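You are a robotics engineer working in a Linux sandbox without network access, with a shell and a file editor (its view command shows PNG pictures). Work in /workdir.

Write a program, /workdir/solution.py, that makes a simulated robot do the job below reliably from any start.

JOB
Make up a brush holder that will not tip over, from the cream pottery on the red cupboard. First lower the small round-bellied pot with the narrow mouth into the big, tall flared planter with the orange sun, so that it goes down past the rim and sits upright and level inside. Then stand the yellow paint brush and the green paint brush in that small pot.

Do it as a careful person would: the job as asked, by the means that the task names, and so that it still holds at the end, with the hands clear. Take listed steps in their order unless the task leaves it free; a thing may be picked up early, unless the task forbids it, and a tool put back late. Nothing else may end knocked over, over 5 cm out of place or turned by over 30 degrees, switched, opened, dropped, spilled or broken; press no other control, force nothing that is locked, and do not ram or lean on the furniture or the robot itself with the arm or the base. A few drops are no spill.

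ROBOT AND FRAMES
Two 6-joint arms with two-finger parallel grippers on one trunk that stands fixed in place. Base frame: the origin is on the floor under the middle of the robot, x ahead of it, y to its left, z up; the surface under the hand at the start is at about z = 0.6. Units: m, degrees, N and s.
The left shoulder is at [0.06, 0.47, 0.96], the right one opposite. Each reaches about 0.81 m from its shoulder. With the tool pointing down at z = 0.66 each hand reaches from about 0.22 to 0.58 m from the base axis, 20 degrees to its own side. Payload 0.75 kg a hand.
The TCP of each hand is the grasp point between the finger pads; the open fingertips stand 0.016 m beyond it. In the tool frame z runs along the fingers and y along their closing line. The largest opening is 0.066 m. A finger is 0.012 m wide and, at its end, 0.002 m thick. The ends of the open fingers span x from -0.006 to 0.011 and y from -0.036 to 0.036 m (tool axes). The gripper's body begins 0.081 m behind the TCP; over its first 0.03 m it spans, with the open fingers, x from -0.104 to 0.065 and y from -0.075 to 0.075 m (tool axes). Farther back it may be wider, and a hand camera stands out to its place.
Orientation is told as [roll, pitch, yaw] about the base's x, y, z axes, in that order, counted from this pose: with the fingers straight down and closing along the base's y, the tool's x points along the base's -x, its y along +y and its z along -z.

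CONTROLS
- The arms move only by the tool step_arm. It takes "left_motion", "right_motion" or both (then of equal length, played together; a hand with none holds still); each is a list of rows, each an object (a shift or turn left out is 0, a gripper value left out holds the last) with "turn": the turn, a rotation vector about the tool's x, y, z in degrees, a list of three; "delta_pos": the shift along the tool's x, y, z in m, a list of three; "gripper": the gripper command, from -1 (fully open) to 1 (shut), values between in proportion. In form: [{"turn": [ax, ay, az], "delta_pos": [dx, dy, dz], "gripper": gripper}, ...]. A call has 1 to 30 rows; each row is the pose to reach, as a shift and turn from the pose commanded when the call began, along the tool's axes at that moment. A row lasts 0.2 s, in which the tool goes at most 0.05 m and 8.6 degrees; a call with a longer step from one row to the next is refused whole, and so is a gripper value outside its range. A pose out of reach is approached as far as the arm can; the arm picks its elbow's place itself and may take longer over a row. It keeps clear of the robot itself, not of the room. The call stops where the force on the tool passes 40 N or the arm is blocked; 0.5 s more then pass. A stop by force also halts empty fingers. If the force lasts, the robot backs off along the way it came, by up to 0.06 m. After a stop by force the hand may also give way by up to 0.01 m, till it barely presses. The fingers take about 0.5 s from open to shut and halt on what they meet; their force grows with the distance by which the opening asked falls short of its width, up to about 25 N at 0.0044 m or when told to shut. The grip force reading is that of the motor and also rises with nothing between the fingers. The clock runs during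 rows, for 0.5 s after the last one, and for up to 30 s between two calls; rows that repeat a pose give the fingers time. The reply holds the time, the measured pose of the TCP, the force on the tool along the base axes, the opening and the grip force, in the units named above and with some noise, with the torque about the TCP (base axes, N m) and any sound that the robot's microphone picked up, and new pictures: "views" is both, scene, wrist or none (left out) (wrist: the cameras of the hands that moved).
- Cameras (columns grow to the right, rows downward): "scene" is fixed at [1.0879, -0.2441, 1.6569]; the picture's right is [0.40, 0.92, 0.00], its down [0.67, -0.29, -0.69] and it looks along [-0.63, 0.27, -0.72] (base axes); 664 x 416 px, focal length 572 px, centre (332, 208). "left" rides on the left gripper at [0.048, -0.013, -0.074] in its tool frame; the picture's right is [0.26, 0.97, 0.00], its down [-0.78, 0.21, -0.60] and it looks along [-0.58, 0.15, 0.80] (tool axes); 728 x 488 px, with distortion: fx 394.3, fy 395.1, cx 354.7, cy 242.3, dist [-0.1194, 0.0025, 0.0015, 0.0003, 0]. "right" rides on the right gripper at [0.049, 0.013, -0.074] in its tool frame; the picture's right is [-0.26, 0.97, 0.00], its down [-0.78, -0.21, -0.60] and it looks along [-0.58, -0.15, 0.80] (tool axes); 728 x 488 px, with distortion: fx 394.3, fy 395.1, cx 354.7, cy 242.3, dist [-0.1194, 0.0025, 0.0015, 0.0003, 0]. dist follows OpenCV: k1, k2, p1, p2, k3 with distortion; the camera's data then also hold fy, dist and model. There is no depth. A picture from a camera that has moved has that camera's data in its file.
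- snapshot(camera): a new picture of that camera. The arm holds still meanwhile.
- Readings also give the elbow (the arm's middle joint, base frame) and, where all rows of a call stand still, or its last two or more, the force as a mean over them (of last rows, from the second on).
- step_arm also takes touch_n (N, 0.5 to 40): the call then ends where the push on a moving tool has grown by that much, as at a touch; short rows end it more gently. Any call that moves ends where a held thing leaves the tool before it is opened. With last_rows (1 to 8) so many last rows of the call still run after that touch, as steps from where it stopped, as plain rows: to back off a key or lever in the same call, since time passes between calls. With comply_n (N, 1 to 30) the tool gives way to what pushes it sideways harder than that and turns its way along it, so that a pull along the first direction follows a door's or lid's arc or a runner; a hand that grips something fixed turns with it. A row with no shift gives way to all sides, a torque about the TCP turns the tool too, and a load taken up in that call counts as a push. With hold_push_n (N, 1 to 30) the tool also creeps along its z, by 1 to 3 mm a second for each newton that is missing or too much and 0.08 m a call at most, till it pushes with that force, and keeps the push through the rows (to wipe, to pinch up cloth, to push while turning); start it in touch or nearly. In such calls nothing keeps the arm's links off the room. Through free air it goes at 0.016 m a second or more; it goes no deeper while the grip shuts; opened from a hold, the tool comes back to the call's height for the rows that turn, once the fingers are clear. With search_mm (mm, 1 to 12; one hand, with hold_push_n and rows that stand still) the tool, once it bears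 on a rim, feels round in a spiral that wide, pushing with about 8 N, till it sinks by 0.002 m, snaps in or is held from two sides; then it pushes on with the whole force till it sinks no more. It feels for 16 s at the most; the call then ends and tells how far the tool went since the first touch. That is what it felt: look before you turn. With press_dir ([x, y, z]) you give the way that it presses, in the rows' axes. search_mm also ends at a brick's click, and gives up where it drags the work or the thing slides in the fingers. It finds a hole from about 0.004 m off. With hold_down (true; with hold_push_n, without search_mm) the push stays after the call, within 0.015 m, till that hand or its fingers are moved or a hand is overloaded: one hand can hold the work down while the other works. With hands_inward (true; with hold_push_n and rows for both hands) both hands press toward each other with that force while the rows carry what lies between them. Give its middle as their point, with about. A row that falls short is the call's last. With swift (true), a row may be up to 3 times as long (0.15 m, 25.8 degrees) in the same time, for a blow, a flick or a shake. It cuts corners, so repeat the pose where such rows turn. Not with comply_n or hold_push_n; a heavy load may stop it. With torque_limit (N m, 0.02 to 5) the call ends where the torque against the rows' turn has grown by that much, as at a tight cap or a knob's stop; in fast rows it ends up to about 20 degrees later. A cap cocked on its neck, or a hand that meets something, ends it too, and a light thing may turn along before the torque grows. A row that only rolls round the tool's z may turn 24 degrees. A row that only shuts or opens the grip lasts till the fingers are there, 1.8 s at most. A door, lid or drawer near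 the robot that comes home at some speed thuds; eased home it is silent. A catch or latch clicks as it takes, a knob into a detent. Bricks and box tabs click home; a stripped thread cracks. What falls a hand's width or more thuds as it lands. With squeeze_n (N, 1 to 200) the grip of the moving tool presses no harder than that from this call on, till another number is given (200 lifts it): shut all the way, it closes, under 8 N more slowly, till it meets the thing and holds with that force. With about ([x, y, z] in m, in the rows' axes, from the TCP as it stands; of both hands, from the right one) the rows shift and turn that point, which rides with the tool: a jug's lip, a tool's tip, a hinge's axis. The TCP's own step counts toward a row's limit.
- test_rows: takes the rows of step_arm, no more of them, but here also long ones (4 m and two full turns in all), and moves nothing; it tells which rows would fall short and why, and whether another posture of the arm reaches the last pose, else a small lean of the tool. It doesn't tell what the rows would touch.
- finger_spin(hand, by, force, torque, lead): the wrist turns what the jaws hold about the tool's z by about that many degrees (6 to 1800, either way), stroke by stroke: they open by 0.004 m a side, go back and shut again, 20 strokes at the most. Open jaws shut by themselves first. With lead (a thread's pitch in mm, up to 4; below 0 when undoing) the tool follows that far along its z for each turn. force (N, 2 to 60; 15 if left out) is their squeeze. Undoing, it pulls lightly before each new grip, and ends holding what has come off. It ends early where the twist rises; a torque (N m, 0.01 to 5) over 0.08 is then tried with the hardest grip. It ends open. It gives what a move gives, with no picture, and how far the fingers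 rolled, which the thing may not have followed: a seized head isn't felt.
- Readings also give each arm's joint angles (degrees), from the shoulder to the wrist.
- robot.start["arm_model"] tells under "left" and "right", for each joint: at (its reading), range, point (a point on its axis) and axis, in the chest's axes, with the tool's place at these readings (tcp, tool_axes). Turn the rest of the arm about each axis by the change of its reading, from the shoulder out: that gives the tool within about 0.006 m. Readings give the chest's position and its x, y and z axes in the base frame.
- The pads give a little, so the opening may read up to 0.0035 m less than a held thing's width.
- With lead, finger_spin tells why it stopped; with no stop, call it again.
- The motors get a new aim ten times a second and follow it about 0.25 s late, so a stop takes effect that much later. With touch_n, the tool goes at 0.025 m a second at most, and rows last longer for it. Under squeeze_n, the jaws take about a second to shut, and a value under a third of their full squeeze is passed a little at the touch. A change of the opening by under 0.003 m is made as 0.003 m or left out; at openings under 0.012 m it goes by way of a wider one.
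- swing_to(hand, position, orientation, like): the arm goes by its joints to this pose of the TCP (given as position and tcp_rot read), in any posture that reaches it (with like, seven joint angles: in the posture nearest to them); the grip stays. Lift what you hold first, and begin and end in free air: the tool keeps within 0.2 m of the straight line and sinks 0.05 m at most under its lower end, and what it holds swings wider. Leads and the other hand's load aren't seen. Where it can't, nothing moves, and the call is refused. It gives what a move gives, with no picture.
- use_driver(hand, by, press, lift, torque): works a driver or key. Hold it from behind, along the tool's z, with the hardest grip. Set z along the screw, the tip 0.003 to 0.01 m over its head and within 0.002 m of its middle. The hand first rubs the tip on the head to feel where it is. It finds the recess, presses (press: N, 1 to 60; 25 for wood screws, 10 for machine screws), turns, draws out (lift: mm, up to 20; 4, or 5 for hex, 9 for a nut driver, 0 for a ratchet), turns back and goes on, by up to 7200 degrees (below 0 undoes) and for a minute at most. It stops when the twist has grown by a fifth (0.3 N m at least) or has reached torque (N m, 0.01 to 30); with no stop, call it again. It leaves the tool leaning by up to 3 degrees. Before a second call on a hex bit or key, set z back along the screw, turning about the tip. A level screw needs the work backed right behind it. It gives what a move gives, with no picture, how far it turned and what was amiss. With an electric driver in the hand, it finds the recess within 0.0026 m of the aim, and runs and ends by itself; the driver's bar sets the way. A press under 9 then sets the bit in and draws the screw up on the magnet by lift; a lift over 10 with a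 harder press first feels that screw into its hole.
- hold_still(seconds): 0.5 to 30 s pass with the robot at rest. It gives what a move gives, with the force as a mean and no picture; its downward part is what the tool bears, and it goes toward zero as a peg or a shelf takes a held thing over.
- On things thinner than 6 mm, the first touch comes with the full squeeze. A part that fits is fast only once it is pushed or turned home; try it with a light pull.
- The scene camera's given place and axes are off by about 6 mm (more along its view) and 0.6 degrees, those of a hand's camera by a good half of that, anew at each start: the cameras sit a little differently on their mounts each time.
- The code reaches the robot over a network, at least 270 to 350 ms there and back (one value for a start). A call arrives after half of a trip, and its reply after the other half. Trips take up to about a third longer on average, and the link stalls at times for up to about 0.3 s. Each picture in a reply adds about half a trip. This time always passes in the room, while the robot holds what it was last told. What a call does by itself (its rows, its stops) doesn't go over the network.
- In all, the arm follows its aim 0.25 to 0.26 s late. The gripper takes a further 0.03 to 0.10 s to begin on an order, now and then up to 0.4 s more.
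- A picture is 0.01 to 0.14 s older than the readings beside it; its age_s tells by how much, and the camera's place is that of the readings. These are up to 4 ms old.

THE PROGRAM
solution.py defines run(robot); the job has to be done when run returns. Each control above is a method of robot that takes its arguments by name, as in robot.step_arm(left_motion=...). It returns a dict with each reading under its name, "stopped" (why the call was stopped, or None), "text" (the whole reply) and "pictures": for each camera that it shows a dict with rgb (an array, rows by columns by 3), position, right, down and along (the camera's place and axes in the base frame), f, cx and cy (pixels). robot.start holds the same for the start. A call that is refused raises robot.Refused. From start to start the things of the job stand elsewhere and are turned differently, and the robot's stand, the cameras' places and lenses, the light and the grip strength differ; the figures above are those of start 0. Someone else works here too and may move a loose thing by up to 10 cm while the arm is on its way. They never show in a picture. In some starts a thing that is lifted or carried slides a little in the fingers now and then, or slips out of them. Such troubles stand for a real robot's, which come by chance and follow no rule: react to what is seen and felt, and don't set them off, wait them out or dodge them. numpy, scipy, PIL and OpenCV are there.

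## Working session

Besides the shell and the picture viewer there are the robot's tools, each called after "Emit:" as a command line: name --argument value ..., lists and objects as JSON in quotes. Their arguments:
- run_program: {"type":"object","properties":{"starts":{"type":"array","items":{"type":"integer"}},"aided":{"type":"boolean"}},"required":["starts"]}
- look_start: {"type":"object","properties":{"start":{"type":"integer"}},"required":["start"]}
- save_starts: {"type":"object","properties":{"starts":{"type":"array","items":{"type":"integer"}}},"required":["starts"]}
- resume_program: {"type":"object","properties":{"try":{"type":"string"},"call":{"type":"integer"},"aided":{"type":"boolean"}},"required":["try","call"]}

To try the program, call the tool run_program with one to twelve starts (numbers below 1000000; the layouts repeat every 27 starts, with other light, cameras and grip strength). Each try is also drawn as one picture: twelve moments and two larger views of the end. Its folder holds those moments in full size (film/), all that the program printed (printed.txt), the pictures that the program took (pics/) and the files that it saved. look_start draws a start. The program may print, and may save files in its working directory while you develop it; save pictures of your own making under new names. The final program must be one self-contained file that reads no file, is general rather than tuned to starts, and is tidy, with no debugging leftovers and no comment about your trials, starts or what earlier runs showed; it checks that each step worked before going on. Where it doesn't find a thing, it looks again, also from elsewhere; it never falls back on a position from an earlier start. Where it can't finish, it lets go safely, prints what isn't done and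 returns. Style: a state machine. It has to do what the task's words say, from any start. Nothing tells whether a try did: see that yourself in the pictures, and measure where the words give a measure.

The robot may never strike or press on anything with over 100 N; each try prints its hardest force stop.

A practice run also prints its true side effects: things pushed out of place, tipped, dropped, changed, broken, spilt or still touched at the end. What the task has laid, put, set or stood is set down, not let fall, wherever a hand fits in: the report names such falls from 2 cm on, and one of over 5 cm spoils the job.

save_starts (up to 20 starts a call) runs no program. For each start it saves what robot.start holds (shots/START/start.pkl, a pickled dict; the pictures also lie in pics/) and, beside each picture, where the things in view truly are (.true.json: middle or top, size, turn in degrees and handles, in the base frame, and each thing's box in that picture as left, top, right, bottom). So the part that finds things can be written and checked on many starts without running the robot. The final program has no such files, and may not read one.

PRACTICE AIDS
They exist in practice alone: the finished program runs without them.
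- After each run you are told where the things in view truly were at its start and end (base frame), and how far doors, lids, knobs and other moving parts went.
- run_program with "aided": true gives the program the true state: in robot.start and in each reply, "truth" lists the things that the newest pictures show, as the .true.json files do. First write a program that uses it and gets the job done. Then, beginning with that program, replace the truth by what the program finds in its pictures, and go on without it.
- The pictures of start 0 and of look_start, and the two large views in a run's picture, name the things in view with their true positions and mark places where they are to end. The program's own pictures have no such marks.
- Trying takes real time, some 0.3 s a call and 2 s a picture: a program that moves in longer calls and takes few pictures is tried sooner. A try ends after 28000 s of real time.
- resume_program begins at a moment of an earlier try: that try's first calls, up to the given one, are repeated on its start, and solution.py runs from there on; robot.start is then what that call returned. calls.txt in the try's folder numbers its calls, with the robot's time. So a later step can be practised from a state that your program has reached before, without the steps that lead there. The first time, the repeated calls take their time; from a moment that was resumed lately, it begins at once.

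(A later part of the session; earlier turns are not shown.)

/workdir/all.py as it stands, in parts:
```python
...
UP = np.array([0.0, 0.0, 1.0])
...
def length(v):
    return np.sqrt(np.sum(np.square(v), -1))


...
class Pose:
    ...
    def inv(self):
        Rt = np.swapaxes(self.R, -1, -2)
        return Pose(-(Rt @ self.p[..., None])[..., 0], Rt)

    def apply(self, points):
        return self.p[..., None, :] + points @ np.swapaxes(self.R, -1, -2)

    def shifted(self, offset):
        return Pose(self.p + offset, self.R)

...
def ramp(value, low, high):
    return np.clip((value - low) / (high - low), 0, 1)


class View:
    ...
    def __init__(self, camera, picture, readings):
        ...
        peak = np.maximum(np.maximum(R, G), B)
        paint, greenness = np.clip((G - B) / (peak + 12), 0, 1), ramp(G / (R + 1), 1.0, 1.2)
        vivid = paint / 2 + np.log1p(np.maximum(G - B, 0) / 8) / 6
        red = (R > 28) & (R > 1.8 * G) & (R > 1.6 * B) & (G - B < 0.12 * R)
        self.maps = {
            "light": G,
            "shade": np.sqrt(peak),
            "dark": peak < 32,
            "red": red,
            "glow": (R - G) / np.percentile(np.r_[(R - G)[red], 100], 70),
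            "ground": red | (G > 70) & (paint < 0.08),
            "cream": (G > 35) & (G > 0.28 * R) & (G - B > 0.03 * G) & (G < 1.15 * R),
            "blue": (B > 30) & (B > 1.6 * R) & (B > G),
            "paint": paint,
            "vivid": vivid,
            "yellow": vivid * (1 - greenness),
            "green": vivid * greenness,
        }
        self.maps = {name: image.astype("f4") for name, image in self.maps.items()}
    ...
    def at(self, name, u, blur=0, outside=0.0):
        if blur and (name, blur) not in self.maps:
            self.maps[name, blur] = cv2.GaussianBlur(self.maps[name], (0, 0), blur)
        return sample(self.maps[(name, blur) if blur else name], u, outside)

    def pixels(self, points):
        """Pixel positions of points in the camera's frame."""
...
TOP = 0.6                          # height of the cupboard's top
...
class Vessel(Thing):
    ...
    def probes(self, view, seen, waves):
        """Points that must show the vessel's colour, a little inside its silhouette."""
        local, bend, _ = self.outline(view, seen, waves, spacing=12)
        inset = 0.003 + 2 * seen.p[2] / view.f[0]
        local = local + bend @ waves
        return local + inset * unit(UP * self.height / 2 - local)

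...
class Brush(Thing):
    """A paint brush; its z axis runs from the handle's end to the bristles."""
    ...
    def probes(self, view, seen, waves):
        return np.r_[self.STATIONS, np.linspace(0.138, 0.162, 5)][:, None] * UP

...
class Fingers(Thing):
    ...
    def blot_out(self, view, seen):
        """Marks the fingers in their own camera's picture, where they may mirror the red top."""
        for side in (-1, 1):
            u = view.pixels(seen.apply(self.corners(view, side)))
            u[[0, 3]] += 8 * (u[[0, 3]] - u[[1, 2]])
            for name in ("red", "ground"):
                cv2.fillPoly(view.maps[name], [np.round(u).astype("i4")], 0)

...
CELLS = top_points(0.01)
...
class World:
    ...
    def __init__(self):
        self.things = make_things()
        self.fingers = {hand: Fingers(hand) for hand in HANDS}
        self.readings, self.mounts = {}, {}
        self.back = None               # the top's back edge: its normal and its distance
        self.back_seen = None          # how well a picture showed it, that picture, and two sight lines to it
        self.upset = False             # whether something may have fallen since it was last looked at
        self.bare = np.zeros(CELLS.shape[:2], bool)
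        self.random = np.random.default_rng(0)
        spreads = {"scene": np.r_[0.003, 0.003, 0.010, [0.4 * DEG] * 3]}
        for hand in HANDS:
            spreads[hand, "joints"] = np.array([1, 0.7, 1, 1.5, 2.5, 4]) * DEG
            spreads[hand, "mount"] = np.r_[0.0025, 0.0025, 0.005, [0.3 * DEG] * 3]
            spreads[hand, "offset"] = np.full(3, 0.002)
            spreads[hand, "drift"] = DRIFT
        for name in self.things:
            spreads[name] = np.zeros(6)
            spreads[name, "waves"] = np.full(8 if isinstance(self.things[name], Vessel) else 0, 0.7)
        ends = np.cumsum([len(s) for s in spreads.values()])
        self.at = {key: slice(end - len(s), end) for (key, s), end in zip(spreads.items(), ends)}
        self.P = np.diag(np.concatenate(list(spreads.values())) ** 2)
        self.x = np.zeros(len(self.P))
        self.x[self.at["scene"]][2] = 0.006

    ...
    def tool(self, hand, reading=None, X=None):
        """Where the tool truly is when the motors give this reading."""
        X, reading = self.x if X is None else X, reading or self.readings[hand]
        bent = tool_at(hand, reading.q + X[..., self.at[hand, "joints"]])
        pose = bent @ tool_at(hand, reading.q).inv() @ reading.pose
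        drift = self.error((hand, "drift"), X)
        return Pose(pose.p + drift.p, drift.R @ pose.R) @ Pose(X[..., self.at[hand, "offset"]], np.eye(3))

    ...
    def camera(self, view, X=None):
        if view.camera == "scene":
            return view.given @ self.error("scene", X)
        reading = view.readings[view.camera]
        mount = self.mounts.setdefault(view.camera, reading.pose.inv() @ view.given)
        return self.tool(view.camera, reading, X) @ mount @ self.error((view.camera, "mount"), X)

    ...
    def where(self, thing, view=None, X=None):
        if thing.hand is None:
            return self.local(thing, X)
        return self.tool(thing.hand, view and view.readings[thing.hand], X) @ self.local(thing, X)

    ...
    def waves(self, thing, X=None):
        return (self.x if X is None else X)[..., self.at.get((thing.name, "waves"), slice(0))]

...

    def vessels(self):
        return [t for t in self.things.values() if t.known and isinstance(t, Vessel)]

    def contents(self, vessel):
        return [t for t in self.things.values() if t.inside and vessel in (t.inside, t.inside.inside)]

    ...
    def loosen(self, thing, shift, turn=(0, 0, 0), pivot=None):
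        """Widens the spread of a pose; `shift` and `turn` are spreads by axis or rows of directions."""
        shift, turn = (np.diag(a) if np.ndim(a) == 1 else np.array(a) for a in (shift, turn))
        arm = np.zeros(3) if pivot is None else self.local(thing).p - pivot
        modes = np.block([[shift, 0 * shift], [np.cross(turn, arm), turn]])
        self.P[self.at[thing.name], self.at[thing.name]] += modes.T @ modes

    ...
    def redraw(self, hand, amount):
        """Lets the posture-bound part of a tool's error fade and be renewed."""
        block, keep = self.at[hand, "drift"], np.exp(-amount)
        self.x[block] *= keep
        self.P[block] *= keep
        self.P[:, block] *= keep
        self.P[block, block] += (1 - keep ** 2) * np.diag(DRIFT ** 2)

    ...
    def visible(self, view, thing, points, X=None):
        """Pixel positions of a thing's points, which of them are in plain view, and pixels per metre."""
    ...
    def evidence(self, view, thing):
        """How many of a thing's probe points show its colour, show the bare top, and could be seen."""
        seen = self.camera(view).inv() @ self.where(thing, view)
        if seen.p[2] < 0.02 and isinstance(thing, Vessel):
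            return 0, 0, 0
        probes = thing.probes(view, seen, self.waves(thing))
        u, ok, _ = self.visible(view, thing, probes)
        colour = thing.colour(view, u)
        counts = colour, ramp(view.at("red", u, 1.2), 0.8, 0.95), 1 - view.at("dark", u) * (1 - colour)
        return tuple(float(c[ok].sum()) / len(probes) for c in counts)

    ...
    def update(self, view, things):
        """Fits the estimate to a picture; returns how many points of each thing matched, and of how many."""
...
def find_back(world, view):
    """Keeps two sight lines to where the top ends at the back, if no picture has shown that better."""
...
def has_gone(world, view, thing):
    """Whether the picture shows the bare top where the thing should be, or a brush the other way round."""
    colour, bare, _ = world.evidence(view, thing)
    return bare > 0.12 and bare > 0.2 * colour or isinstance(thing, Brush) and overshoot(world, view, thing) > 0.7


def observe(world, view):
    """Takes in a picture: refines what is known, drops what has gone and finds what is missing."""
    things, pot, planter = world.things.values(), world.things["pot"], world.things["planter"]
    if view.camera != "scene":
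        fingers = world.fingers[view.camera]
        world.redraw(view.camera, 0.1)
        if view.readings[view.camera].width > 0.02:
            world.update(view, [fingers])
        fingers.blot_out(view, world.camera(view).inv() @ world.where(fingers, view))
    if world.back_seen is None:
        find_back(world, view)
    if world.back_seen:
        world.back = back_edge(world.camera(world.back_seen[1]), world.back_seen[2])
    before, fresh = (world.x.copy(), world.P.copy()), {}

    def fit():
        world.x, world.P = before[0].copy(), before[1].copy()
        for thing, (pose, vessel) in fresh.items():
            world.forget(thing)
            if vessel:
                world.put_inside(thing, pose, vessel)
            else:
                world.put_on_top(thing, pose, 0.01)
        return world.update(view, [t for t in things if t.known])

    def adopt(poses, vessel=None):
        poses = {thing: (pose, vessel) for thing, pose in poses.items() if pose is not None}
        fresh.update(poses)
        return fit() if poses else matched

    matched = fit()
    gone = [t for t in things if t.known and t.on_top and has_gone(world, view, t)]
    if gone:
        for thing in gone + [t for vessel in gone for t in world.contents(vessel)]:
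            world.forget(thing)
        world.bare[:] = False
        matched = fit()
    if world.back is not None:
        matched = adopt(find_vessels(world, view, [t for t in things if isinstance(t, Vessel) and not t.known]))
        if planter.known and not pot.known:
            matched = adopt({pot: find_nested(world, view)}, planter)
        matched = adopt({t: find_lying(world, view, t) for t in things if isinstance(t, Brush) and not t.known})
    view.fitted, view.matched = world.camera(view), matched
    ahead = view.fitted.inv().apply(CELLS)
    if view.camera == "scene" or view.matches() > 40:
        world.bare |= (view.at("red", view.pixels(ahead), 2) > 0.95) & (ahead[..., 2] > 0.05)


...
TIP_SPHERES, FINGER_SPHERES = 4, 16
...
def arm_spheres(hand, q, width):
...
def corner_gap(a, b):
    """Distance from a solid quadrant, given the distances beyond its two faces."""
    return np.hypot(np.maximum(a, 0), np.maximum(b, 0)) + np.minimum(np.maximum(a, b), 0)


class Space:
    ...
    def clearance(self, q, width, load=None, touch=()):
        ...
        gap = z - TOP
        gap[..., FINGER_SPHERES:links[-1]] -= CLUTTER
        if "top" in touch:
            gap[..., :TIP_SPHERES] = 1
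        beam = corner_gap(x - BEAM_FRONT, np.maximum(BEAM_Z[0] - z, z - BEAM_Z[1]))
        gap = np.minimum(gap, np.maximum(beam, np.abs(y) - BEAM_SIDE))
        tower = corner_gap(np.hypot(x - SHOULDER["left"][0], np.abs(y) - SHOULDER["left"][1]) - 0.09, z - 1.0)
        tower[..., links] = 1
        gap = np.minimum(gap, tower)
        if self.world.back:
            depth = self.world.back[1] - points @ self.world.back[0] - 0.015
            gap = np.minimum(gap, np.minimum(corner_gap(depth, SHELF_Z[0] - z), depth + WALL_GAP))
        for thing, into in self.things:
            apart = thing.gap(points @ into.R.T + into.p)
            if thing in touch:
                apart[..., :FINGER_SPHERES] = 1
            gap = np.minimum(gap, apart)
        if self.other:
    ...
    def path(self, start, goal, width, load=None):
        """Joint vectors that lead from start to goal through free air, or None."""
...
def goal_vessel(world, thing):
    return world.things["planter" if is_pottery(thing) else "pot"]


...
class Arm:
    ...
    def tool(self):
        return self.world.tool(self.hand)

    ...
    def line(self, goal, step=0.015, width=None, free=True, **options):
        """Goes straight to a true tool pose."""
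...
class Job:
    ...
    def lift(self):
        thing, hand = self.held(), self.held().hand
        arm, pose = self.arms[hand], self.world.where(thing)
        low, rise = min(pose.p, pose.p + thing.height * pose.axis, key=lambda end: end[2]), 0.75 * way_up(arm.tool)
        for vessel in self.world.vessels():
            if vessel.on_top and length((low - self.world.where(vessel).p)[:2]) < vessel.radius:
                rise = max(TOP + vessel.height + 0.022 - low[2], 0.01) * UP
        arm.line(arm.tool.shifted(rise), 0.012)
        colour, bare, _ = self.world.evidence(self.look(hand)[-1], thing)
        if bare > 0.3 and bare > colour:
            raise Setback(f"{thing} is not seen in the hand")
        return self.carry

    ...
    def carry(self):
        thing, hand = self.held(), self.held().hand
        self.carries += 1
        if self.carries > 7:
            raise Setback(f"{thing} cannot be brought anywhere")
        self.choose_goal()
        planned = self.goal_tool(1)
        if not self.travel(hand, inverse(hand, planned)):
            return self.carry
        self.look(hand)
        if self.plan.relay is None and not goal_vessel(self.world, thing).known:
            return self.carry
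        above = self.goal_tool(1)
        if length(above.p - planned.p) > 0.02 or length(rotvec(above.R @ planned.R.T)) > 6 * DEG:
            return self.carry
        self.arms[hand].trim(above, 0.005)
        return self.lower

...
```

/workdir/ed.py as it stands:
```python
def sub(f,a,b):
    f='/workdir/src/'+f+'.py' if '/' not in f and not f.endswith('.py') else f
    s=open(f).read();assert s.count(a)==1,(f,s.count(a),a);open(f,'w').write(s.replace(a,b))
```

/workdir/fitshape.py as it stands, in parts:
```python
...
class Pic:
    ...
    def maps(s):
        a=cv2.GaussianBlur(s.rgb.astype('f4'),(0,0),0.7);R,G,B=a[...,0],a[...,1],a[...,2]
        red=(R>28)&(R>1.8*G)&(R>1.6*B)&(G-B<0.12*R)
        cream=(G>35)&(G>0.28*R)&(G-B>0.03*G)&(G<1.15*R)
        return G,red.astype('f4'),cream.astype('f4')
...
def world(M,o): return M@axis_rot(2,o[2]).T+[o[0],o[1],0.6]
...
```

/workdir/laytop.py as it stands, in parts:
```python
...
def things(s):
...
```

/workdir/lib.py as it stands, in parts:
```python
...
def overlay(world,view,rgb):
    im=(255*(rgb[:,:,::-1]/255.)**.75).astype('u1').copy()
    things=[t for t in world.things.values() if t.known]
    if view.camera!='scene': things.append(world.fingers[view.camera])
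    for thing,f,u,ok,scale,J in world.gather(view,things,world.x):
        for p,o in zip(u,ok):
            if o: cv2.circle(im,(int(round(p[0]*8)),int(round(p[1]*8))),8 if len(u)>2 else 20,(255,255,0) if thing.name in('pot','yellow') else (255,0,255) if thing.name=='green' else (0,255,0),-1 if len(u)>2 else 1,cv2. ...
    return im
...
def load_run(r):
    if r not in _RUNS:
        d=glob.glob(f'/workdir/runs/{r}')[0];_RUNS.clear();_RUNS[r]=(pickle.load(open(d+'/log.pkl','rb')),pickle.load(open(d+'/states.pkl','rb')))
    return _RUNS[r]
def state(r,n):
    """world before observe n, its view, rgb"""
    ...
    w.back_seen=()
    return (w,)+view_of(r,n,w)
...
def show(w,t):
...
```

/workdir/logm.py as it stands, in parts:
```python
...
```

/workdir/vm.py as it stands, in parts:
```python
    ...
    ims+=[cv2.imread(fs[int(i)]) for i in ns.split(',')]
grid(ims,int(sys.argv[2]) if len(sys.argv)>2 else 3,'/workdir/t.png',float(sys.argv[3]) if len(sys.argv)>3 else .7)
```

```bash
cd /workdir; cat src/c_things.py; sed -n 1,156p src/a_kin.py
```

```text
# ---------------------------------------------------------------- the things and how they look

TOP = 0.6                          # height of the cupboard's top
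TOP_DEPTH = 0.40
SHELF_Z = (0.995, 1.021)           # the shelf begins above the top's back edge
WALL_GAP = 0.145                   # from the back edge to the wall
BEAM_FRONT, BEAM_Z, BEAM_SIDE = 0.183, (0.775, 0.833), 0.595
WALL, FLOOR = 0.005, 0.007         # thickness of the pottery
POT_MIDDLE = 0.041                 # height of the pot's middle, however it lies
REST_TILTS = (0, 70 * DEG, 100 * DEG)

# A feature is a set of points on a thing, each with the direction in which the picture is searched.
# `bend` tells how they move with the thing's shape terms. `respond` scores positions shifted by so
# many pixels, and `rough` does the same in a blurred picture, in units of the blur.
Feature = namedtuple("Feature", "points bend normal respond rough")


class Thing:
    """Something with a pose in the base frame or, while it is held, in a hand's frame."""

    def __init__(self, name):
        self.name = name
        self.pose = None
        self.hand = None               # the hand that holds it
        self.inside = None             # the vessel that it stands in or leans on

    def __str__(self):
        return f"the {self.name}"

    @property
    def known(self):
        return self.pose is not None

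    @property
    def on_top(self):
        return self.hand is None and self.inside is None


class Vessel(Thing):
    """Hand-made pottery: a body of revolution with a few harmonics of unknown phase on it."""

    LEVELS = np.array([0, .05, .12, .22, .35, .5, .65, .8, .92, .98, 1])
    AROUND = np.arange(48) * 2 * np.pi / 48

    def __init__(self, name, height, radii, foot_waves, lip_waves, rim_waves):
        super().__init__(name)
        self.height, self.radii = height / 1000, np.array(radii) / 1000
        self.zs, self.radius, self.mouth = self.LEVELS * self.height, self.radii.max(), self.radii[-1] - WALL
        t = np.r_[self.LEVELS, 1][:, None, None]
        radii, out = np.r_[self.radii, self.mouth][:, None, None], heading(self.AROUND)
        self.rings = radii * out + t * self.height * UP
        swell = ((1 - t) * self.harmonics(foot_waves) + t * self.harmonics(lip_waves)) / 100
        self.bends = (radii * out)[..., None] * swell[:, :, None] \
            + UP[:, None] * (t * t * self.harmonics(rim_waves) / 1000)[:, :, None]
        self.gaps = self.gap_table()

    def harmonics(self, waves):
        columns = []
        for k, (a, b) in enumerate(np.reshape(waves, (4, 2)), 1):
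            c, s = np.cos(k * self.AROUND), np.sin(k * self.AROUND)
            columns += [a * c + b * s, a * s - b * c]
        return np.stack(columns, -1)

    def gap_table(self):
        """Distance to the wall by radius (columns) and height (rows), in millimetre steps."""
        z = np.arange(0.002, self.height - 0.001, 0.001)
        wall = np.c_[np.interp(z, self.zs, self.radii) - WALL / 2, z]
        floor = [(r, FLOOR / 2) for r in np.arange(0, self.radii[0], 0.001)]
        free = np.ones((300, 200), "u1")
        for r, h in np.vstack([wall, floor]):
            free[int(round(1000 * h)) + 80, int(round(1000 * r))] = 0
        return cv2.distanceTransform(free, cv2.DIST_L2, cv2.DIST_MASK_PRECISE) / 1000 - 0.0035

    def gap(self, local):
        """Distance of points in the vessel's frame from its wall."""
        r, z = 1000 * np.hypot(local[..., 0], local[..., 1]), 1000 * local[..., 2] + 80
        return self.gaps[np.clip(z + 0.5, 0, 299).astype(int), np.minimum(r + 0.5, 199).astype(int)]

    def spheres(self):
        ring = heading(np.arange(12) * np.pi / 6)
        levels = np.arange(0.012, self.height, 0.02)
        centres = [(np.interp(z, self.zs, self.radii) - 0.011) * ring + z * UP for z in levels]
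        return np.vstack(centres), np.full(12 * len(levels), 0.012)

    def hides(self, local, eye, margin):
        """Whether the wall lies between the eye and points, all in the vessel's frame."""
        rise = eye[2] - local[:, 2:]
        t = (self.zs - local[:, 2:]) / np.where(np.abs(rise) < 1e-6, 1e-6, rise)
        r = length(local[:, None, :2] + t[..., None] * (eye[:2] - local[:, None, :2]))
        inside = (local[:, 2] < self.height) & (length(local[:, :2]) < np.interp(local[:, 2], self.zs, self.radii))
        crosses = (t > 0) & (t < 1) & (r < self.radii + margin)
        through_mouth = crosses[:, -1] & (r[:, -1] < self.mouth - margin) & (local[:, 2] > 0)
        return np.where(inside, ~through_mouth, crosses.any(1))

    def facing(self, seen):
        """The cosine of the angle at which a camera looks into the mouth, given poses in its frame."""
        return -(unit(seen.p + self.height * seen.axis) * seen.axis).sum(-1)

    def outline(self, view, seen, waves, spacing=5):
        """Points along the silhouette, their shape terms and outward directions in the picture."""
        mesh, bends = self.rings[:-1].reshape(-1, 3), self.bends[:-1].reshape(-1, 3, 8)
        points = seen.apply(mesh + bends @ waves)
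        flat = points[:, :2] / np.maximum(points[:, 2:], 0.01)
        a = cv2.convexHull(flat.astype("f4"), returnPoints=False)[:, 0]
        b = np.roll(a, -1)
        sides = length(flat[b] - flat[a]) * view.f[0]
        run = np.r_[0, np.cumsum(sides)]
        count = int(np.clip(run[-1] / spacing, 24, 140))
        t = (np.arange(count) + 0.5) / count * run[-1]
        i = np.searchsorted(run, t) - 1
        f = ((t - run[i]) / sides[i])[:, None]
        local = mesh[a[i]] * (1 - f) + mesh[b[i]] * f
        bend = bends[a[i]] * (1 - f[..., None]) + bends[b[i]] * f[..., None]
        return local, bend, ring_normals(view.pixels(seen.apply(local + bend @ waves)))

    def features(self, view, seen, waves):
        def silhouette(at, _):
            behind = at("red", 3.5) * at("red", 5) if self.hand is None else 1 - at("dark", 3.5)
            return (at("light", -1) - at("light", 1)) * at("cream", -2.5) * behind / 40

        def lip(at, _):
            bright, dim = at("light", 1.2), at("light", -1.2)
            return 5 * (bright - dim) / (bright + 10) * (1 - at("dark", -3)) * (1 - at("red", -3)) * (1 - at("red", 2))

        def rough_silhouette(at, _):
            return at("cream", -1.5) * at("red", 1.5)

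        found = [] if self.inside else [Feature(*self.outline(view, seen, waves), silhouette, rough_silhouette)]
        if self.name == "pot" and self.facing(seen) > 0.2:
            ring, bend = self.rings[-1], self.bends[-1]
            normals = ring_normals(view.pixels(seen.apply(ring + bend @ waves)))
            found.append(Feature(ring, bend, normals, lip, rough_lip))
        return found

    def probes(self, view, seen, waves):
        """Points that must show the vessel's colour, a little inside its silhouette."""
        local, bend, _ = self.outline(view, seen, waves, spacing=12)
        inset = 0.003 + 2 * seen.p[2] / view.f[0]
        local = local + bend @ waves
        return local + inset * unit(UP * self.height / 2 - local)

    def colour(self, view, u):
        return np.maximum(view.at("cream", u), view.at("blue", u) if self.name == "cup" else 0)


def rough_lip(at, _):
    """The mouth is darker and warmer in colour than the rim around it."""
    bright, dim = at("light", 1.2), at("light", -1.2)
    contrast = 2 * (bright - dim) / (bright + 10) + 4 * (at("paint", -1.2) - at("paint", 1.2))
    return np.clip(contrast, -1, 1.5) * at("cream", -1.5)


def ring_normals(u):
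    """Outward directions along closed curves in the picture."""
    normal = unit(np.roll(u, -1, -2) - np.roll(u, 1, -2))[..., ::-1] * [1, -1]
    return normal * np.sign(((u - u.mean(-2, keepdims=True)) * normal).sum((-2, -1), keepdims=True))


class Brush(Thing):
    """A paint brush; its z axis runs from the handle's end to the bristles."""

    LENGTH, HANDLE, FERRULE, RADIUS = 0.18, 0.129, 0.155, 0.004
    STATIONS = np.linspace(0.008, 0.122, 16)
    height = LENGTH

    def __str__(self):
        return f"the {self.name} brush"

    def thickness(self, s):
        return np.interp(s, [0, 0.10, self.HANDLE], [0.0023, 0.0042, 0.0038])

    def spheres(self):
        return np.linspace(0.003, self.LENGTH - 0.003, 16)[:, None] * UP, np.full(16, self.RADIUS)

    def gap(self, local):
        along = local[..., 2] - np.clip(local[..., 2], 0, self.LENGTH)
        return np.sqrt(local[..., 0] ** 2 + local[..., 1] ** 2 + along ** 2) - self.RADIUS

    def features(self, view, seen, waves):
        tint = "paint" if self.on_top else self.name

        def across(at, scale):
            half = self.thickness(self.STATIONS)[:, None] * scale
            core = np.mean([at(tint, k * half) for k in np.linspace(-1, 1, 7)], 0)
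            return 3 * (core - np.maximum(at(tint, -1.3 * half - 2), at(tint, 1.3 * half + 2)))

        def ends(at, scale):
            beyond = np.maximum(at("dark", 2 + 0.002 * scale), at("dark", 2 + 0.005 * scale))
            fall = at(tint, -1.5) - at(tint, 1.5)
            return 3 * fall * ramp(at(tint, -1.5) - 1.5 * at(tint, 3 + 0.004 * scale), 0, 0.1) * (1 - beyond)

        def rough_handle(at, scale):
            aside = 2 + 0.006 * scale
            ridge = 2 * at(self.name, 0) - at(self.name, -aside) - at(self.name, aside)
            return ridge / np.minimum(0.003 * scale, 1)

        def rough_ends(at, _):
            return 6 * (at(self.name, -1.5) - at(self.name, 1.5))

        def tangents(points):
            return unit(view.pixels(seen.apply(points + 0.001 * UP)) - view.pixels(seen.apply(points)))

        line, tips = self.STATIONS[:, None] * UP, np.array([0, self.HANDLE])[:, None] * UP
        return [Feature(line, None, tangents(line)[:, ::-1] * [1, -1], across, rough_handle),
                Feature(tips, None, tangents(tips) * [[-1], [1]], ends, rough_ends)]

    def probes(self, view, seen, waves):
        return np.r_[self.STATIONS, np.linspace(0.138, 0.162, 5)][:, None] * UP

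    def colour(self, view, u):
        return ramp(view.at("paint", u), 0.2, 0.35)


class Fingers(Thing):
    """A hand's own fingers, whose edges tell how its camera sits on the mount."""

    CORNERS = np.array([[13.7, 15.6, -14], [7.6, 0.4, 18], [-2.1, 0, 16.8], [-12.9, 2.9, -14]]) / 1000
    SIDES = (np.linspace(0.35, 0.95, 10), np.linspace(0.25, 0.75, 5), np.linspace(0.08, 0.95, 12))

    def __init__(self, hand):
        super().__init__(hand + " fingers")
        self.hand, self.pose = hand, Pose(np.zeros(3), np.eye(3))

    def corners(self, view, side):
        return (self.CORNERS + [0, view.readings[self.hand].width / 2, 0]) * [1, side, 1]

    def blot_out(self, view, seen):
        """Marks the fingers in their own camera's picture, where they may mirror the red top."""
        for side in (-1, 1):
            u = view.pixels(seen.apply(self.corners(view, side)))
            u[[0, 3]] += 8 * (u[[0, 3]] - u[[1, 2]])
            for name in ("red", "ground"):
                cv2.fillPoly(view.maps[name], [np.round(u).astype("i4")], 0)

    def features(self, view, seen, waves):
        def edge(at, _):
            return np.minimum((at("shade", 1.5) - at("shade", -1.5)) / 3, 1.5) * (at("shade", -2) < 8)

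        def rough(at, _):
            return np.clip(at("shade", 1.5) - at("shade", -1.5), -2, 3) / 3

        points, normals = [], []
        for side in (-1, 1):
            corners = self.corners(view, side)
            for a, b, t in zip(corners, corners[1:], self.SIDES):
                points.append(a + t[:, None] * (b - a))
                along = unit(view.pixels(seen.apply(points[-1] + 0.01 * (b - a))) - view.pixels(seen.apply(points[-1])))
                normals.append(along[:, ::-1] * [-side, side])
        return [Feature(np.vstack(points), None, np.vstack(normals), edge, rough)]


def make_things():
    things = [
        Vessel("pot", 79.6, [30.1, 33.7, 38.3, 42.6, 45.9, 47.3, 47.2, 45.1, 41.9, 39.8, 39.0],
               [-2.8, -2.2, 1.6, 0.5, -0.6, 1.9, -0.9, 0.3], [-2.2, -0.2, -0.3, 2.8, 2.2, 0.8, -0.2, 0.1],
               [-0.6, -0.2, -0.6, 0.5, -1.4, 1.4, 0.2, -0.2]),
        Vessel("planter", 109.6, [50.0, 50.9, 53.0, 54.9, 57.5, 60.4, 63.3, 66.2, 68.5, 69.6, 71.1],
               [1.2, 0.2, 0.0, -0.4, 0.5, 0.2, 0.1, 0.1], [-0.7, 0.6, 3.0, 0.0, -0.9, -2.6, -0.8, 0.3],
               [1.4, -0.5, 1.8, -0.2, -3.0, -2.0, 0.4, -0.2]),
        Vessel("bowl", 67.9, [33.6, 37.1, 41.6, 46.6, 52.5, 57.9, 61.4, 63.6, 64.9, 65.0, 65.1],
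               [-2.8, 3.0, -2.3, 0.9, -0.4, 1.4, 1.5, 0.3], [-3.2, -0.6, 2.1, 2.9, 2.1, 0.2, -0.6, 0.1],
               [0.1, 0.3, -0.7, 0.2, -1.5, -1.3, 0.4, 0.0]),
        Vessel("cup", 65.7, [31.9, 32.1, 32.7, 33.9, 35.3, 37.1, 38.8, 40.6, 41.9, 43.2, 43.4],
               [-3.9, -0.1, 2.1, -1.0, -0.9, 0.0, 0.1, -0.3], [-5.4, 0.6, 2.3, -3.3, 1.4, 1.1, -2.1, -0.6],
               [-1.2, 0.2, -1.6, -0.5, -1.6, 0.2, 1.2, 0.3]),
        Brush("yellow"), Brush("green")]
    return {thing.name: thing for thing in things}
"""Builds a brush holder: the small pot goes into the planter, then both brushes into the pot.

The cameras are tied to the arms by a Kalman filter that matches outlines of the known shapes.
A sampling planner picks hand, grip and path, and a state machine runs the job.
"""
from collections import namedtuple
from contextlib import suppress

import cv2
import numpy as np
from scipy.sparse.csgraph import dijkstra
from scipy.spatial.transform import Rotation

# ---------------------------------------------------------------- geometry and kinematics

HANDS = ("left", "right")
UP = np.array([0.0, 0.0, 1.0])
DOWN_POSE = np.diag([-1.0, 1.0, -1.0])
DEG = np.pi / 180

SHOULDER = {"left": np.array([0.06, 0.47, 0.96]), "right": np.array([0.06, -0.47, 0.96])}
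UPPER, UPPER_BEND, FORE, HAND = 0.30585, 11.227 * DEG, 0.30, 0.1998
FLANGE = np.array([[0.0, 0, 1], [0, 1, 0], [-1, 0, 0]])
FULL_OPEN = 0.066


def other_hand(hand):
    return HANDS[hand == "left"]


def nearest_hands(point):
    return sorted(HANDS, key=lambda hand: length(SHOULDER[hand] - point))


def unit(v):
    v = np.asarray(v, float)
    return v / (length(v)[..., None] + 1e-12)


def length(v):
    return np.sqrt(np.sum(np.square(v), -1))


def rot(vec):
    vec = np.asarray(vec, float)
    return Rotation.from_rotvec(vec.reshape(-1, 3)).as_matrix().reshape(vec.shape + (3,))


def rotvec(R):
    return Rotation.from_matrix(R.reshape(-1, 3, 3)).as_rotvec().reshape(R.shape[:-1])


def axis_rot(axis, angle):
    """Rotation matrices about a coordinate axis for an array of angles."""
    angle = np.asarray(angle, float)
    c, s = np.cos(angle), np.sin(angle)
    i, j = (axis + 1) % 3, (axis + 2) % 3
    R = np.zeros(angle.shape + (3, 3))
    R[..., axis, axis] = 1
    R[..., i, i], R[..., j, j], R[..., i, j], R[..., j, i] = c, c, -s, s
    return R


def heading(angle):
    angle = np.asarray(angle, float)
    return np.stack([np.cos(angle), np.sin(angle), np.zeros_like(angle)], -1)


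def bearing(v):
    return np.arctan2(v[..., 1], v[..., 0])


def tilt(pose):
    return np.arccos(np.clip(pose.axis[..., 2], -1, 1))


def grid(*axes):
    """All combinations of the given values, one flat array for each axis."""
    return [a.ravel() for a in np.meshgrid(*axes, indexing="ij")]


class Pose:
    """A rigid pose, or an array of them that broadcasts like any numpy array."""

    def __init__(self, p, R):
        p, R = np.asarray(p, float), np.asarray(R, float)
        self.shape = np.broadcast_shapes(p.shape[:-1], R.shape[:-2])
        self.p, self.R = np.broadcast_to(p, self.shape + (3,)), np.broadcast_to(R, self.shape + (3, 3))

    def __getitem__(self, index):
        return Pose(self.p[index], self.R[index])

    def __matmul__(self, other):
        return Pose(self.p + (self.R @ other.p[..., None])[..., 0], self.R @ other.R)

    def inv(self):
        Rt = np.swapaxes(self.R, -1, -2)
        return Pose(-(Rt @ self.p[..., None])[..., 0], Rt)

    def apply(self, points):
        return self.p[..., None, :] + points @ np.swapaxes(self.R, -1, -2)

    def shifted(self, offset):
        return Pose(self.p + offset, self.R)

    def toward(self, other, share):
        share = np.asarray(share, float)[..., None]
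        return Pose(self.p + share * (other.p - self.p), rot(share * rotvec(other.R @ self.inv().R)) @ self.R)

    @property
    def axis(self):
        return self.R[..., 2]


def forward(hand, q):
    """Elbow, wrist and tool pose for joint vectors of any leading shape."""
    q = np.asarray(q, float)
    Rz = axis_rot(2, q[..., 0])
    elbow = SHOULDER[hand] + UPPER * (Rz @ axis_rot(1, q[..., 1] + UPPER_BEND))[..., 2]
    Rf = Rz @ axis_rot(1, q[..., 1] + q[..., 2])
    wrist = elbow + FORE * Rf[..., 0]
    R = Rf @ axis_rot(0, q[..., 3]) @ axis_rot(1, q[..., 4]) @ axis_rot(0, q[..., 5]) @ FLANGE
    return elbow, wrist, Pose(wrist + HAND * R[..., 2], R)


def tool_at(hand, q):
    return forward(hand, q)[2]


def inverse(hand, pose):
    """Elbow-up, wrist-down joint vectors for tool poses; NaN where a pose is out of reach."""
    w = pose.p - HAND * pose.axis - SHOULDER[hand]
    q0 = bearing(w)
    r = np.hypot(w[..., 0], w[..., 1])
    d = np.hypot(r, w[..., 2])
    with np.errstate(invalid="ignore"):
        a = np.arccos((UPPER ** 2 + d ** 2 - FORE ** 2) / (2 * UPPER * d))
        b = np.arccos((FORE ** 2 + d ** 2 - UPPER ** 2) / (2 * FORE * d))
    rise = np.arctan2(w[..., 2], r)
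    q1 = np.pi / 2 - rise - a - UPPER_BEND
    q2 = b - rise - q1
    M = np.swapaxes(axis_rot(2, q0) @ axis_rot(1, q1 + q2), -1, -2) @ pose.R @ FLANGE.T
    q4 = np.arccos(np.clip(M[..., 0, 0], -1, 1))
    q3 = np.arctan2(M[..., 1, 0], -M[..., 2, 0])
    q5 = np.arctan2(M[..., 0, 1], M[..., 0, 2])
    return np.stack([q0, q1, q2, q3, q4, q5], -1)


Reading = namedtuple("Reading", "q pose width angles")


def read_arm(hand, reply):
    R = Rotation.from_euler("xyz", reply[hand + "_tcp_rot"], degrees=True).as_matrix() @ DOWN_POSE
    a, s = reply[hand + "_joint angles"], -1 if hand == "left" else 1
    q = np.radians([s * a[0], a[1], a[3] - 90, s * a[4], a[5], s * a[6]])
    return Reading(q, Pose(reply[hand + "_position"], R), reply[hand + "_grip_width"], a)
```

```bash
cd /workdir; ls -d runs/*/states.pkl | wc -l; cat > t_gone.py <<'E'
from lib import *
import os
part=int(sys.argv[1])
runs=[os.path.basename(os.path.dirname(f)) for f in sorted(glob.glob('runs/0*/states.pkl')) if int(os.path.basename(os.path.dirname(f))[:3]) in (11,14,15,16,24)][part::2]
for r in runs:
    L,S=load_run(r)
    for n in range(len(S)):
        try: w,v,rgb=state(r,n)
        except Exception as e: print(r,'ERR',e);break
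        if v.camera!='scene':
            f=w.fingers[v.camera];f.blot_out(v,w.camera(v).inv()@w.where(f,v))
        ts=[t for t in w.things.values() if t.known and t.on_top]
        if not any(w.evidence(v,t)[1]>.04 for t in ts if isinstance(t,Vessel)): continue
        w.update(v,[t for t in w.things.values() if t.known])
        for t in ts:
            e=w.evidence(v,t)
            if isinstance(t,Vessel) and e[1]>.04:
                last=S[min(n+6,len(S)-1)]['things'].get(t.name)
                d=1e3*length(last[0]-w.where(t).p) if last and not last[2] else -1
                print(r,n,v.camera,t.name,np.round(e,2),'later moved %.0f'%d,flush=True)
E
(timeout 550 python3 t_gone.py 0 > o0.txt 2>&1 &) ; timeout 550 python3 t_gone.py 1 > o1.txt 2>&1; sleep 15; cat o0.txt o1.txt | wc -l; cat o0.txt o1.txt | head -100
```

```text
66
40
011_start13 6 scene pot [0.38 0.4  0.83] later moved -1
011_start16 2 right pot [0.38 0.19 0.76] later moved 4
011_start20 11 scene pot [0.38 0.58 0.96] later moved -1
011_start20 25 left pot [0.5  0.08 0.74] later moved -1
011_start22 6 scene pot [0.32 0.52 0.97] later moved -1
014_start33 6 scene pot [0.21 0.75 1.  ] later moved -1
015_start28 52 left planter [0.   0.04 0.05] later moved 19
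015_start35 31 left pot [0.41 0.27 0.8 ] later moved 94
015_start35 32 scene pot [0.85 0.07 1.  ] later moved 51
015_start35 33 left pot [0.71 0.28 1.  ] later moved 50
015_start35 44 left pot [0.5  0.09 0.82] later moved 42
015_start35 45 scene pot [0.31 0.5  0.95] later moved 94
015_start35 46 left pot [0.33 0.65 1.  ] later moved 95
015_start35 50 left pot [0.46 0.17 0.62] later moved 92
016_start41 6 scene pot [0.03 0.48 0.6 ] later moved -1
024_start55 59 left planter [0.12 0.05 0.19] later moved 12
024_start55 59 left bowl [0.02 0.07 0.28] later moved 7
024_start55 80 left planter [0.27 0.04 0.39] later moved 12
011_start17 6 scene pot [0.39 0.55 1.  ] later moved -1
014_start32 98 left planter [0.31 0.09 0.48] later moved 8
015_start29 12 left bowl [0.44 0.14 0.72] later moved 13
015_start29 19 scene pot [0.13 0.62 0.81] later moved 84
015_start29 52 left bowl [0.4  0.11 0.68] later moved 8
016_start42 5 left bowl [0.63 0.12 0.83] later moved 1
016_start42 5 left cup [0.17 0.19 0.42] later moved 8
016_start42 6 scene bowl [0.49 0.5  1.  ] later moved 33
016_start42 33 left pot [0.64 0.31 1.  ] later moved -1
016_start42 33 left bowl [0.19 0.19 0.39] later moved 1
016_start42 38 scene pot [0.22 0.54 0.84] later moved 98
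016_start42 43 left pot [0.5 0.5 1. ] later moved 3
016_start42 43 left planter [0.35 0.37 0.81] later moved 17
016_start46 6 scene pot [0.   0.81 0.9 ] later moved -1
024_start54 79 scene planter [0.17 0.12 0.29] later moved -1
024_start54 89 left pot [0.79 0.16 1.  ] later moved 8
024_start54 98 left pot [0.6  0.34 1.  ] later moved 6
024_start54 106 left pot [0.15 0.1  0.27] later moved 9
024_start54 112 left pot [0.35 0.17 0.6 ] later moved 9
024_start54 121 left pot [0.36 0.04 0.41] later moved 7
024_start54 127 left pot [0.16 0.14 0.34] later moved 8
024_start56 61 left bowl [0.04 0.1  0.25] later moved 5
```

```bash
cd /workdir; cat > /tmp/a.py <<'E'
import sys; sys.path.insert(0,'/workdir')
from lib import *
ims=[]
for r,n in [('016_start42',5),('016_start42',33),('016_start42',43),('015_start29',12),('014_start32',98),('024_start55',59),('011_start16',2),('024_start56',61),('015_start28',52)]:
    w,v,rgb=state(r,n)
    if v.camera!='scene':
        f=w.fingers[v.camera];w.redraw(v.camera,.1)
        if v.readings[v.camera].width>.02:w.update(v,[f])
        f.blot_out(v,w.camera(v).inv()@w.where(f,v))
    m=w.update(v,[t for t in w.things.values() if t.known])
    im=overlay(w,v,rgb)
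    for pl in w.vessels():
        if not pl.on_top: continue
        seen=w.camera(v).inv()@w.where(pl,v)
        if seen.p[2]<.02: continue
        pr=pl.probes(v,seen,w.waves(pl));u,ok,_=w.visible(v,pl,pr)
        red=ramp(v.at('red',u,1.2),.8,.95)
        for p,rr in zip(u[ok],red[ok]):
            if rr>.3: cv2.circle(im,(int(p[0]),int(p[1])),5,(0,255,255),1)
        print(r,n,pl.name,np.round(w.evidence(v,pl),2),m.get(pl.name))
    cv2.putText(im,f'{r} {n}',(5,25),0,.8,(255,255,0),2);ims.append(im)
montage(ims,3,'/workdir/t.png',.75)
E
python3 /tmp/a.py | grep -v '0. 0. 0.'
```

```text
016_start42 5 pot [0.92 0.   0.92] [46 92]
016_start42 5 bowl [0.64 0.16 0.88] [ 2 58]
016_start42 5 cup [0.14 0.16 0.33] [ 0 18]
016_start42 33 pot [0.64 0.31 1.  ] [ 16 141]
016_start42 33 bowl [0.19 0.19 0.39] [ 2 54]
016_start42 43 pot [0.5 0.5 1. ] [ 16 134]
016_start42 43 planter [0.35 0.37 0.81] [  5 109]
015_start29 12 pot [0.66 0.   0.66] [117 143]
015_start29 12 bowl [0.44 0.14 0.72] [10 88]
015_start29 12 cup [0.59 0.   0.75] [18 41]
014_start32 98 planter [0.31 0.1  0.48] [ 18 100]
014_start32 98 bowl [0.15 0.   0.32] [11 26]
024_start55 59 planter [0.12 0.05 0.19] [11 41]
024_start55 59 bowl [0.02 0.07 0.28] [ 1 49]
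011_start16 2 pot [0.38 0.   0.76] [ 36 112]
011_start16 2 planter [0.77 0.   0.77] [73 89]
011_start16 2 bowl [1. 0. 1.] [58 66]
024_start56 61 planter [0.04 0.   0.04] [3 9]
024_start56 61 bowl [0.05 0.09 0.25] [ 0 88]
015_start28 52 planter [0.   0.04 0.05] [0 6]
```

View /workdir/t.png

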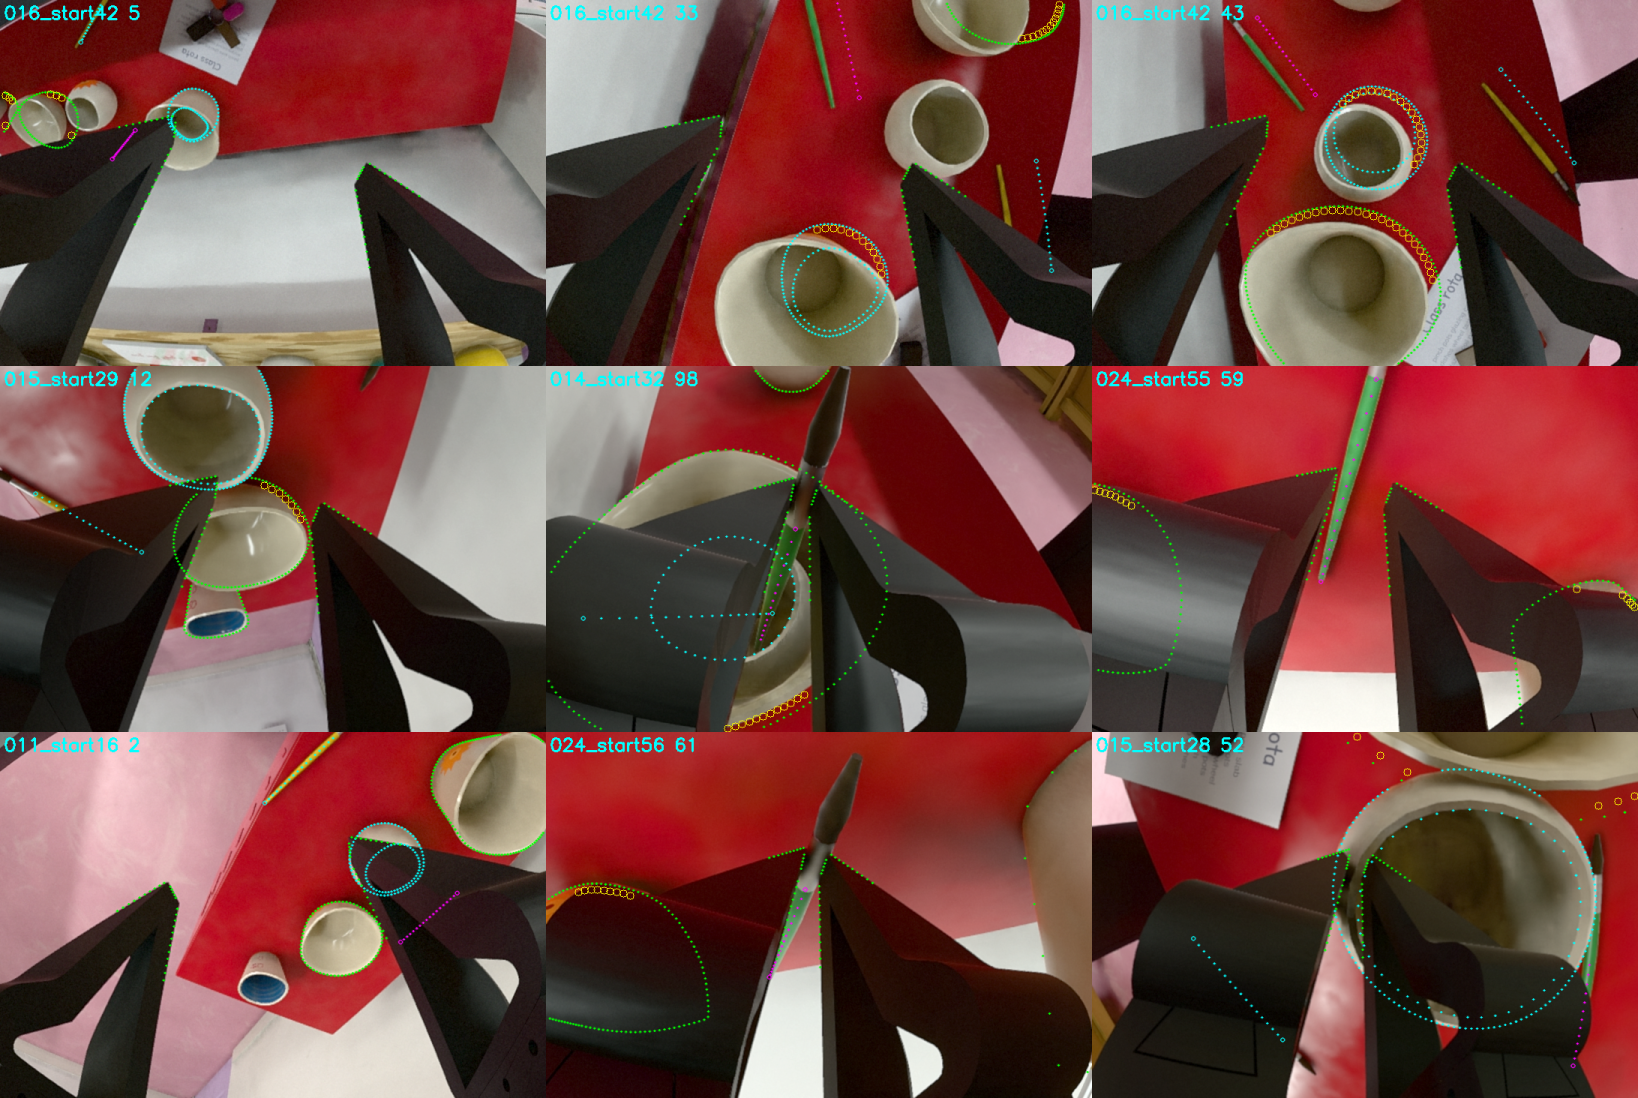

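```bash
cd /workdir; cp -r src old/src_v5; cat ed.py; cat > /tmp/e.py <<'E'
import sys; sys.path.insert(0,'/workdir')
from ed import sub
sub('b_view','''            "red": red,
''','''            "red": red,
            "bare": red,
''')
sub('d_world','''ramp(view.at("red", u, 1.2), 0.8, 0.95), 1 - view''','''ramp(view.at("bare", u, 1.2), 0.8, 0.95), 1 - view''')
sub('d_world','''        self.bare = np.zeros(CELLS.shape[:2], bool)
''','''        self.lost_at = None            # where the planter stood when it was last lost from sight
        self.bare = np.zeros(CELLS.shape[:2], bool)
''')
sub('d_world','''    def vessels(self):
''','''    def beyond_lost(self, points):
        """How far points are from all that the planter and its contents may take up while it is lost."""
        planter = self.things["planter"]
        if planter.known or self.lost_at is None:
            return 1
        offset = points - self.lost_at
        return corner_gap(length(offset[..., :2]) - planter.radius - 0.08, offset[..., 2] - Brush.LENGTH)

    def vessels(self):
''')
sub('c_things','''            for name in ("red", "ground"):''','''            for name in ("red", "bare", "ground"):''')
sub('f_space','''        gap = np.minimum(gap, tower)
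''','''        gap = np.minimum(gap, np.minimum(tower, self.world.beyond_lost(points)))
''')
sub('e_find','''def observe(world, view):''','''def blot_out_arms(world, view):
    """Keeps the arms, which may mirror the red top, from being taken for bare top."""
    into = world.camera(view).inv()
    for hand, reading in view.readings.items():
        centres, radii = arm_spheres(hand, reading.q + world.x[world.at[hand, "joints"]], reading.width)
        ahead = into.apply(centres)
        drawn = (ahead[:, 2] > radii) & (np.arange(len(radii)) >= FINGER_SPHERES // 2)
        for u, size in zip(view.pixels(ahead[drawn]), 1.2 * view.f[0] * radii[drawn] / ahead[drawn, 2]):
            cv2.circle(view.maps["bare"], (round(u[0]), round(u[1])), round(size), 0, -1)


def observe(world, view):''')
sub('e_find','''    if world.back_seen is None:
        find_back(world, view)
''','''    blot_out_arms(world, view)
    if world.back_seen is None:
        find_back(world, view)
''')
sub('e_find','''    before, fresh = (world.x.copy(), world.P.copy()), {}

    def fit():
        world.x, world.P = before[0].copy(), before[1].copy()
''','''    before, fresh = (world.x.copy(), world.P.copy()), {}

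    def fit(doubtful=()):
        world.x, world.P = before[0].copy(), before[1].copy()
        for thing in doubtful:
            world.loosen(thing, [0.005, 0.005, 0])
''')
sub('e_find','''    if gone:
        for thing in gone''','''    if gone == [planter]:
        matched = fit(gone + world.contents(planter))
        gone = [planter] if has_gone(world, view, planter) else []
    if planter in gone:
        world.lost_at = world.where(planter).p
    if gone:
        for thing in gone''')
sub('e_find','''(view.at("red", view.pixels(ahead), 2) > 0.95)''','''(view.at("bare", view.pixels(ahead), 2) > 0.95)''')
sub('i_job','''        arm.line(arm.tool.shifted(rise), 0.012)
''','''        if self.world.beyond_lost(low) < 0.02:
            rise = (TOP + Brush.LENGTH + 0.03 - low[2]) * UP
        arm.line(arm.tool.shifted(rise), 0.012)
''')
sub('i_job','''        if self.plan.relay is None and not goal_vessel(self.world, thing).known:
            return self.carry
        above''','''        above''')
E
python3 /tmp/e.py
cat > /tmp/a.py <<'E'
import sys; sys.path.insert(0,'/workdir')
from lib import *
ims=[]
for r,n in [('024_start54',79),('024_start54',80),('016_start41',6),('015_start29',12),('014_start32',98),('024_start55',59),('011_start13',6),('024_start56',61),('015_start28',52)]:
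    w,v,rgb=state(r,n)
    observe(w,v)
    im=overlay(w,v,rgb)
    v.maps['bare2']=v.maps['bare'].copy();v.maps['bare'][:]=1;blot_out_arms(w,v)
    im[v.maps['bare']<.5,0]+=90
    print(r,n,[show(w,t) for t in w.things.values()])
    cv2.putText(im,f'{r} {n}',(5,25),0,.8,(255,255,0),2);ims.append(im)
montage(ims,3,'/workdir/t.png',.75)
E
python3 /tmp/a.py
```

```text
def sub(f,a,b):
    f='/workdir/src/'+f+'.py' if '/' not in f and not f.endswith('.py') else f
    s=open(f).read();assert s.count(a)==1,(f,s.count(a),a);open(f,'w').write(s.replace(a,b))
024_start54 79 ['pot@[346,182,606]t2', 'pla[347,182,600]t0', 'bow[551,-18,600]t0', 'cup[617,-167,600]t0', 'yel@[324,169,689]t33y-136', 'gre*[350,161,792]t12y-91']
024_start54 80 ['pot?', 'pla?', 'bow[551,-18,600]t0', 'cup[617,-167,600]t0', 'yel?', 'gre*[350,161,791]t11y-91']
016_start41 6 ['pot[441,65,600]t0', 'pla[393,216,600]t0', 'bow[567,-14,600]t0', 'cup[634,-163,600]t0', 'yel[366,-42,604]t90y-76', 'gre[489,289,604]t90y121']
015_start29 12 ['pot[426,105,600]t0', 'pla[334,245,600]t0', 'bow[529,13,600]t0', 'cup[590,-127,600]t0', 'yel[382,-72,604]t90y164', 'gre[512,271,604]t90y-72']
014_start32 98 ['pot@[459,8,608]t3', 'pla[460,1,600]t0', 'bow[373,-360,600]t0', 'cup[313,-515,600]t0', 'yel@[485,14,690]t35y25', 'gre*[434,12,703]t12y-165']
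024_start55 59 ['pot@[349,325,606]t2', 'pla[346,329,600]t0', 'bow[517,22,600]t0', 'cup[585,-127,600]t0', 'yel@[379,332,698]t22y16', 'gre[376,99,604]t90y-150']
011_start13 6 ['pot[401,181,600]t0', 'pla[312,329,600]t0', 'bow[522,16,600]t0', 'cup[589,-132,600]t0', 'yel[283,-13,604]t90y-40', 'gre[517,225,604]t90y150']
024_start56 61 ['pot@[325,231,606]t3', 'pla[323,238,600]t0', 'bow[514,15,600]t0', 'cup[578,-135,600]t0', 'yel@[356,231,689]t34y3', 'gre*[432,106,638]t88y-170']
015_start28 52 ['pot*[362,227,635]t8', 'pla[344,326,600]t0', 'bow[515,16,600]t0', 'cup[582,-131,600]t0', 'yel[284,28,604]t90y-24', 'gre[491,214,604]t90y124']
```

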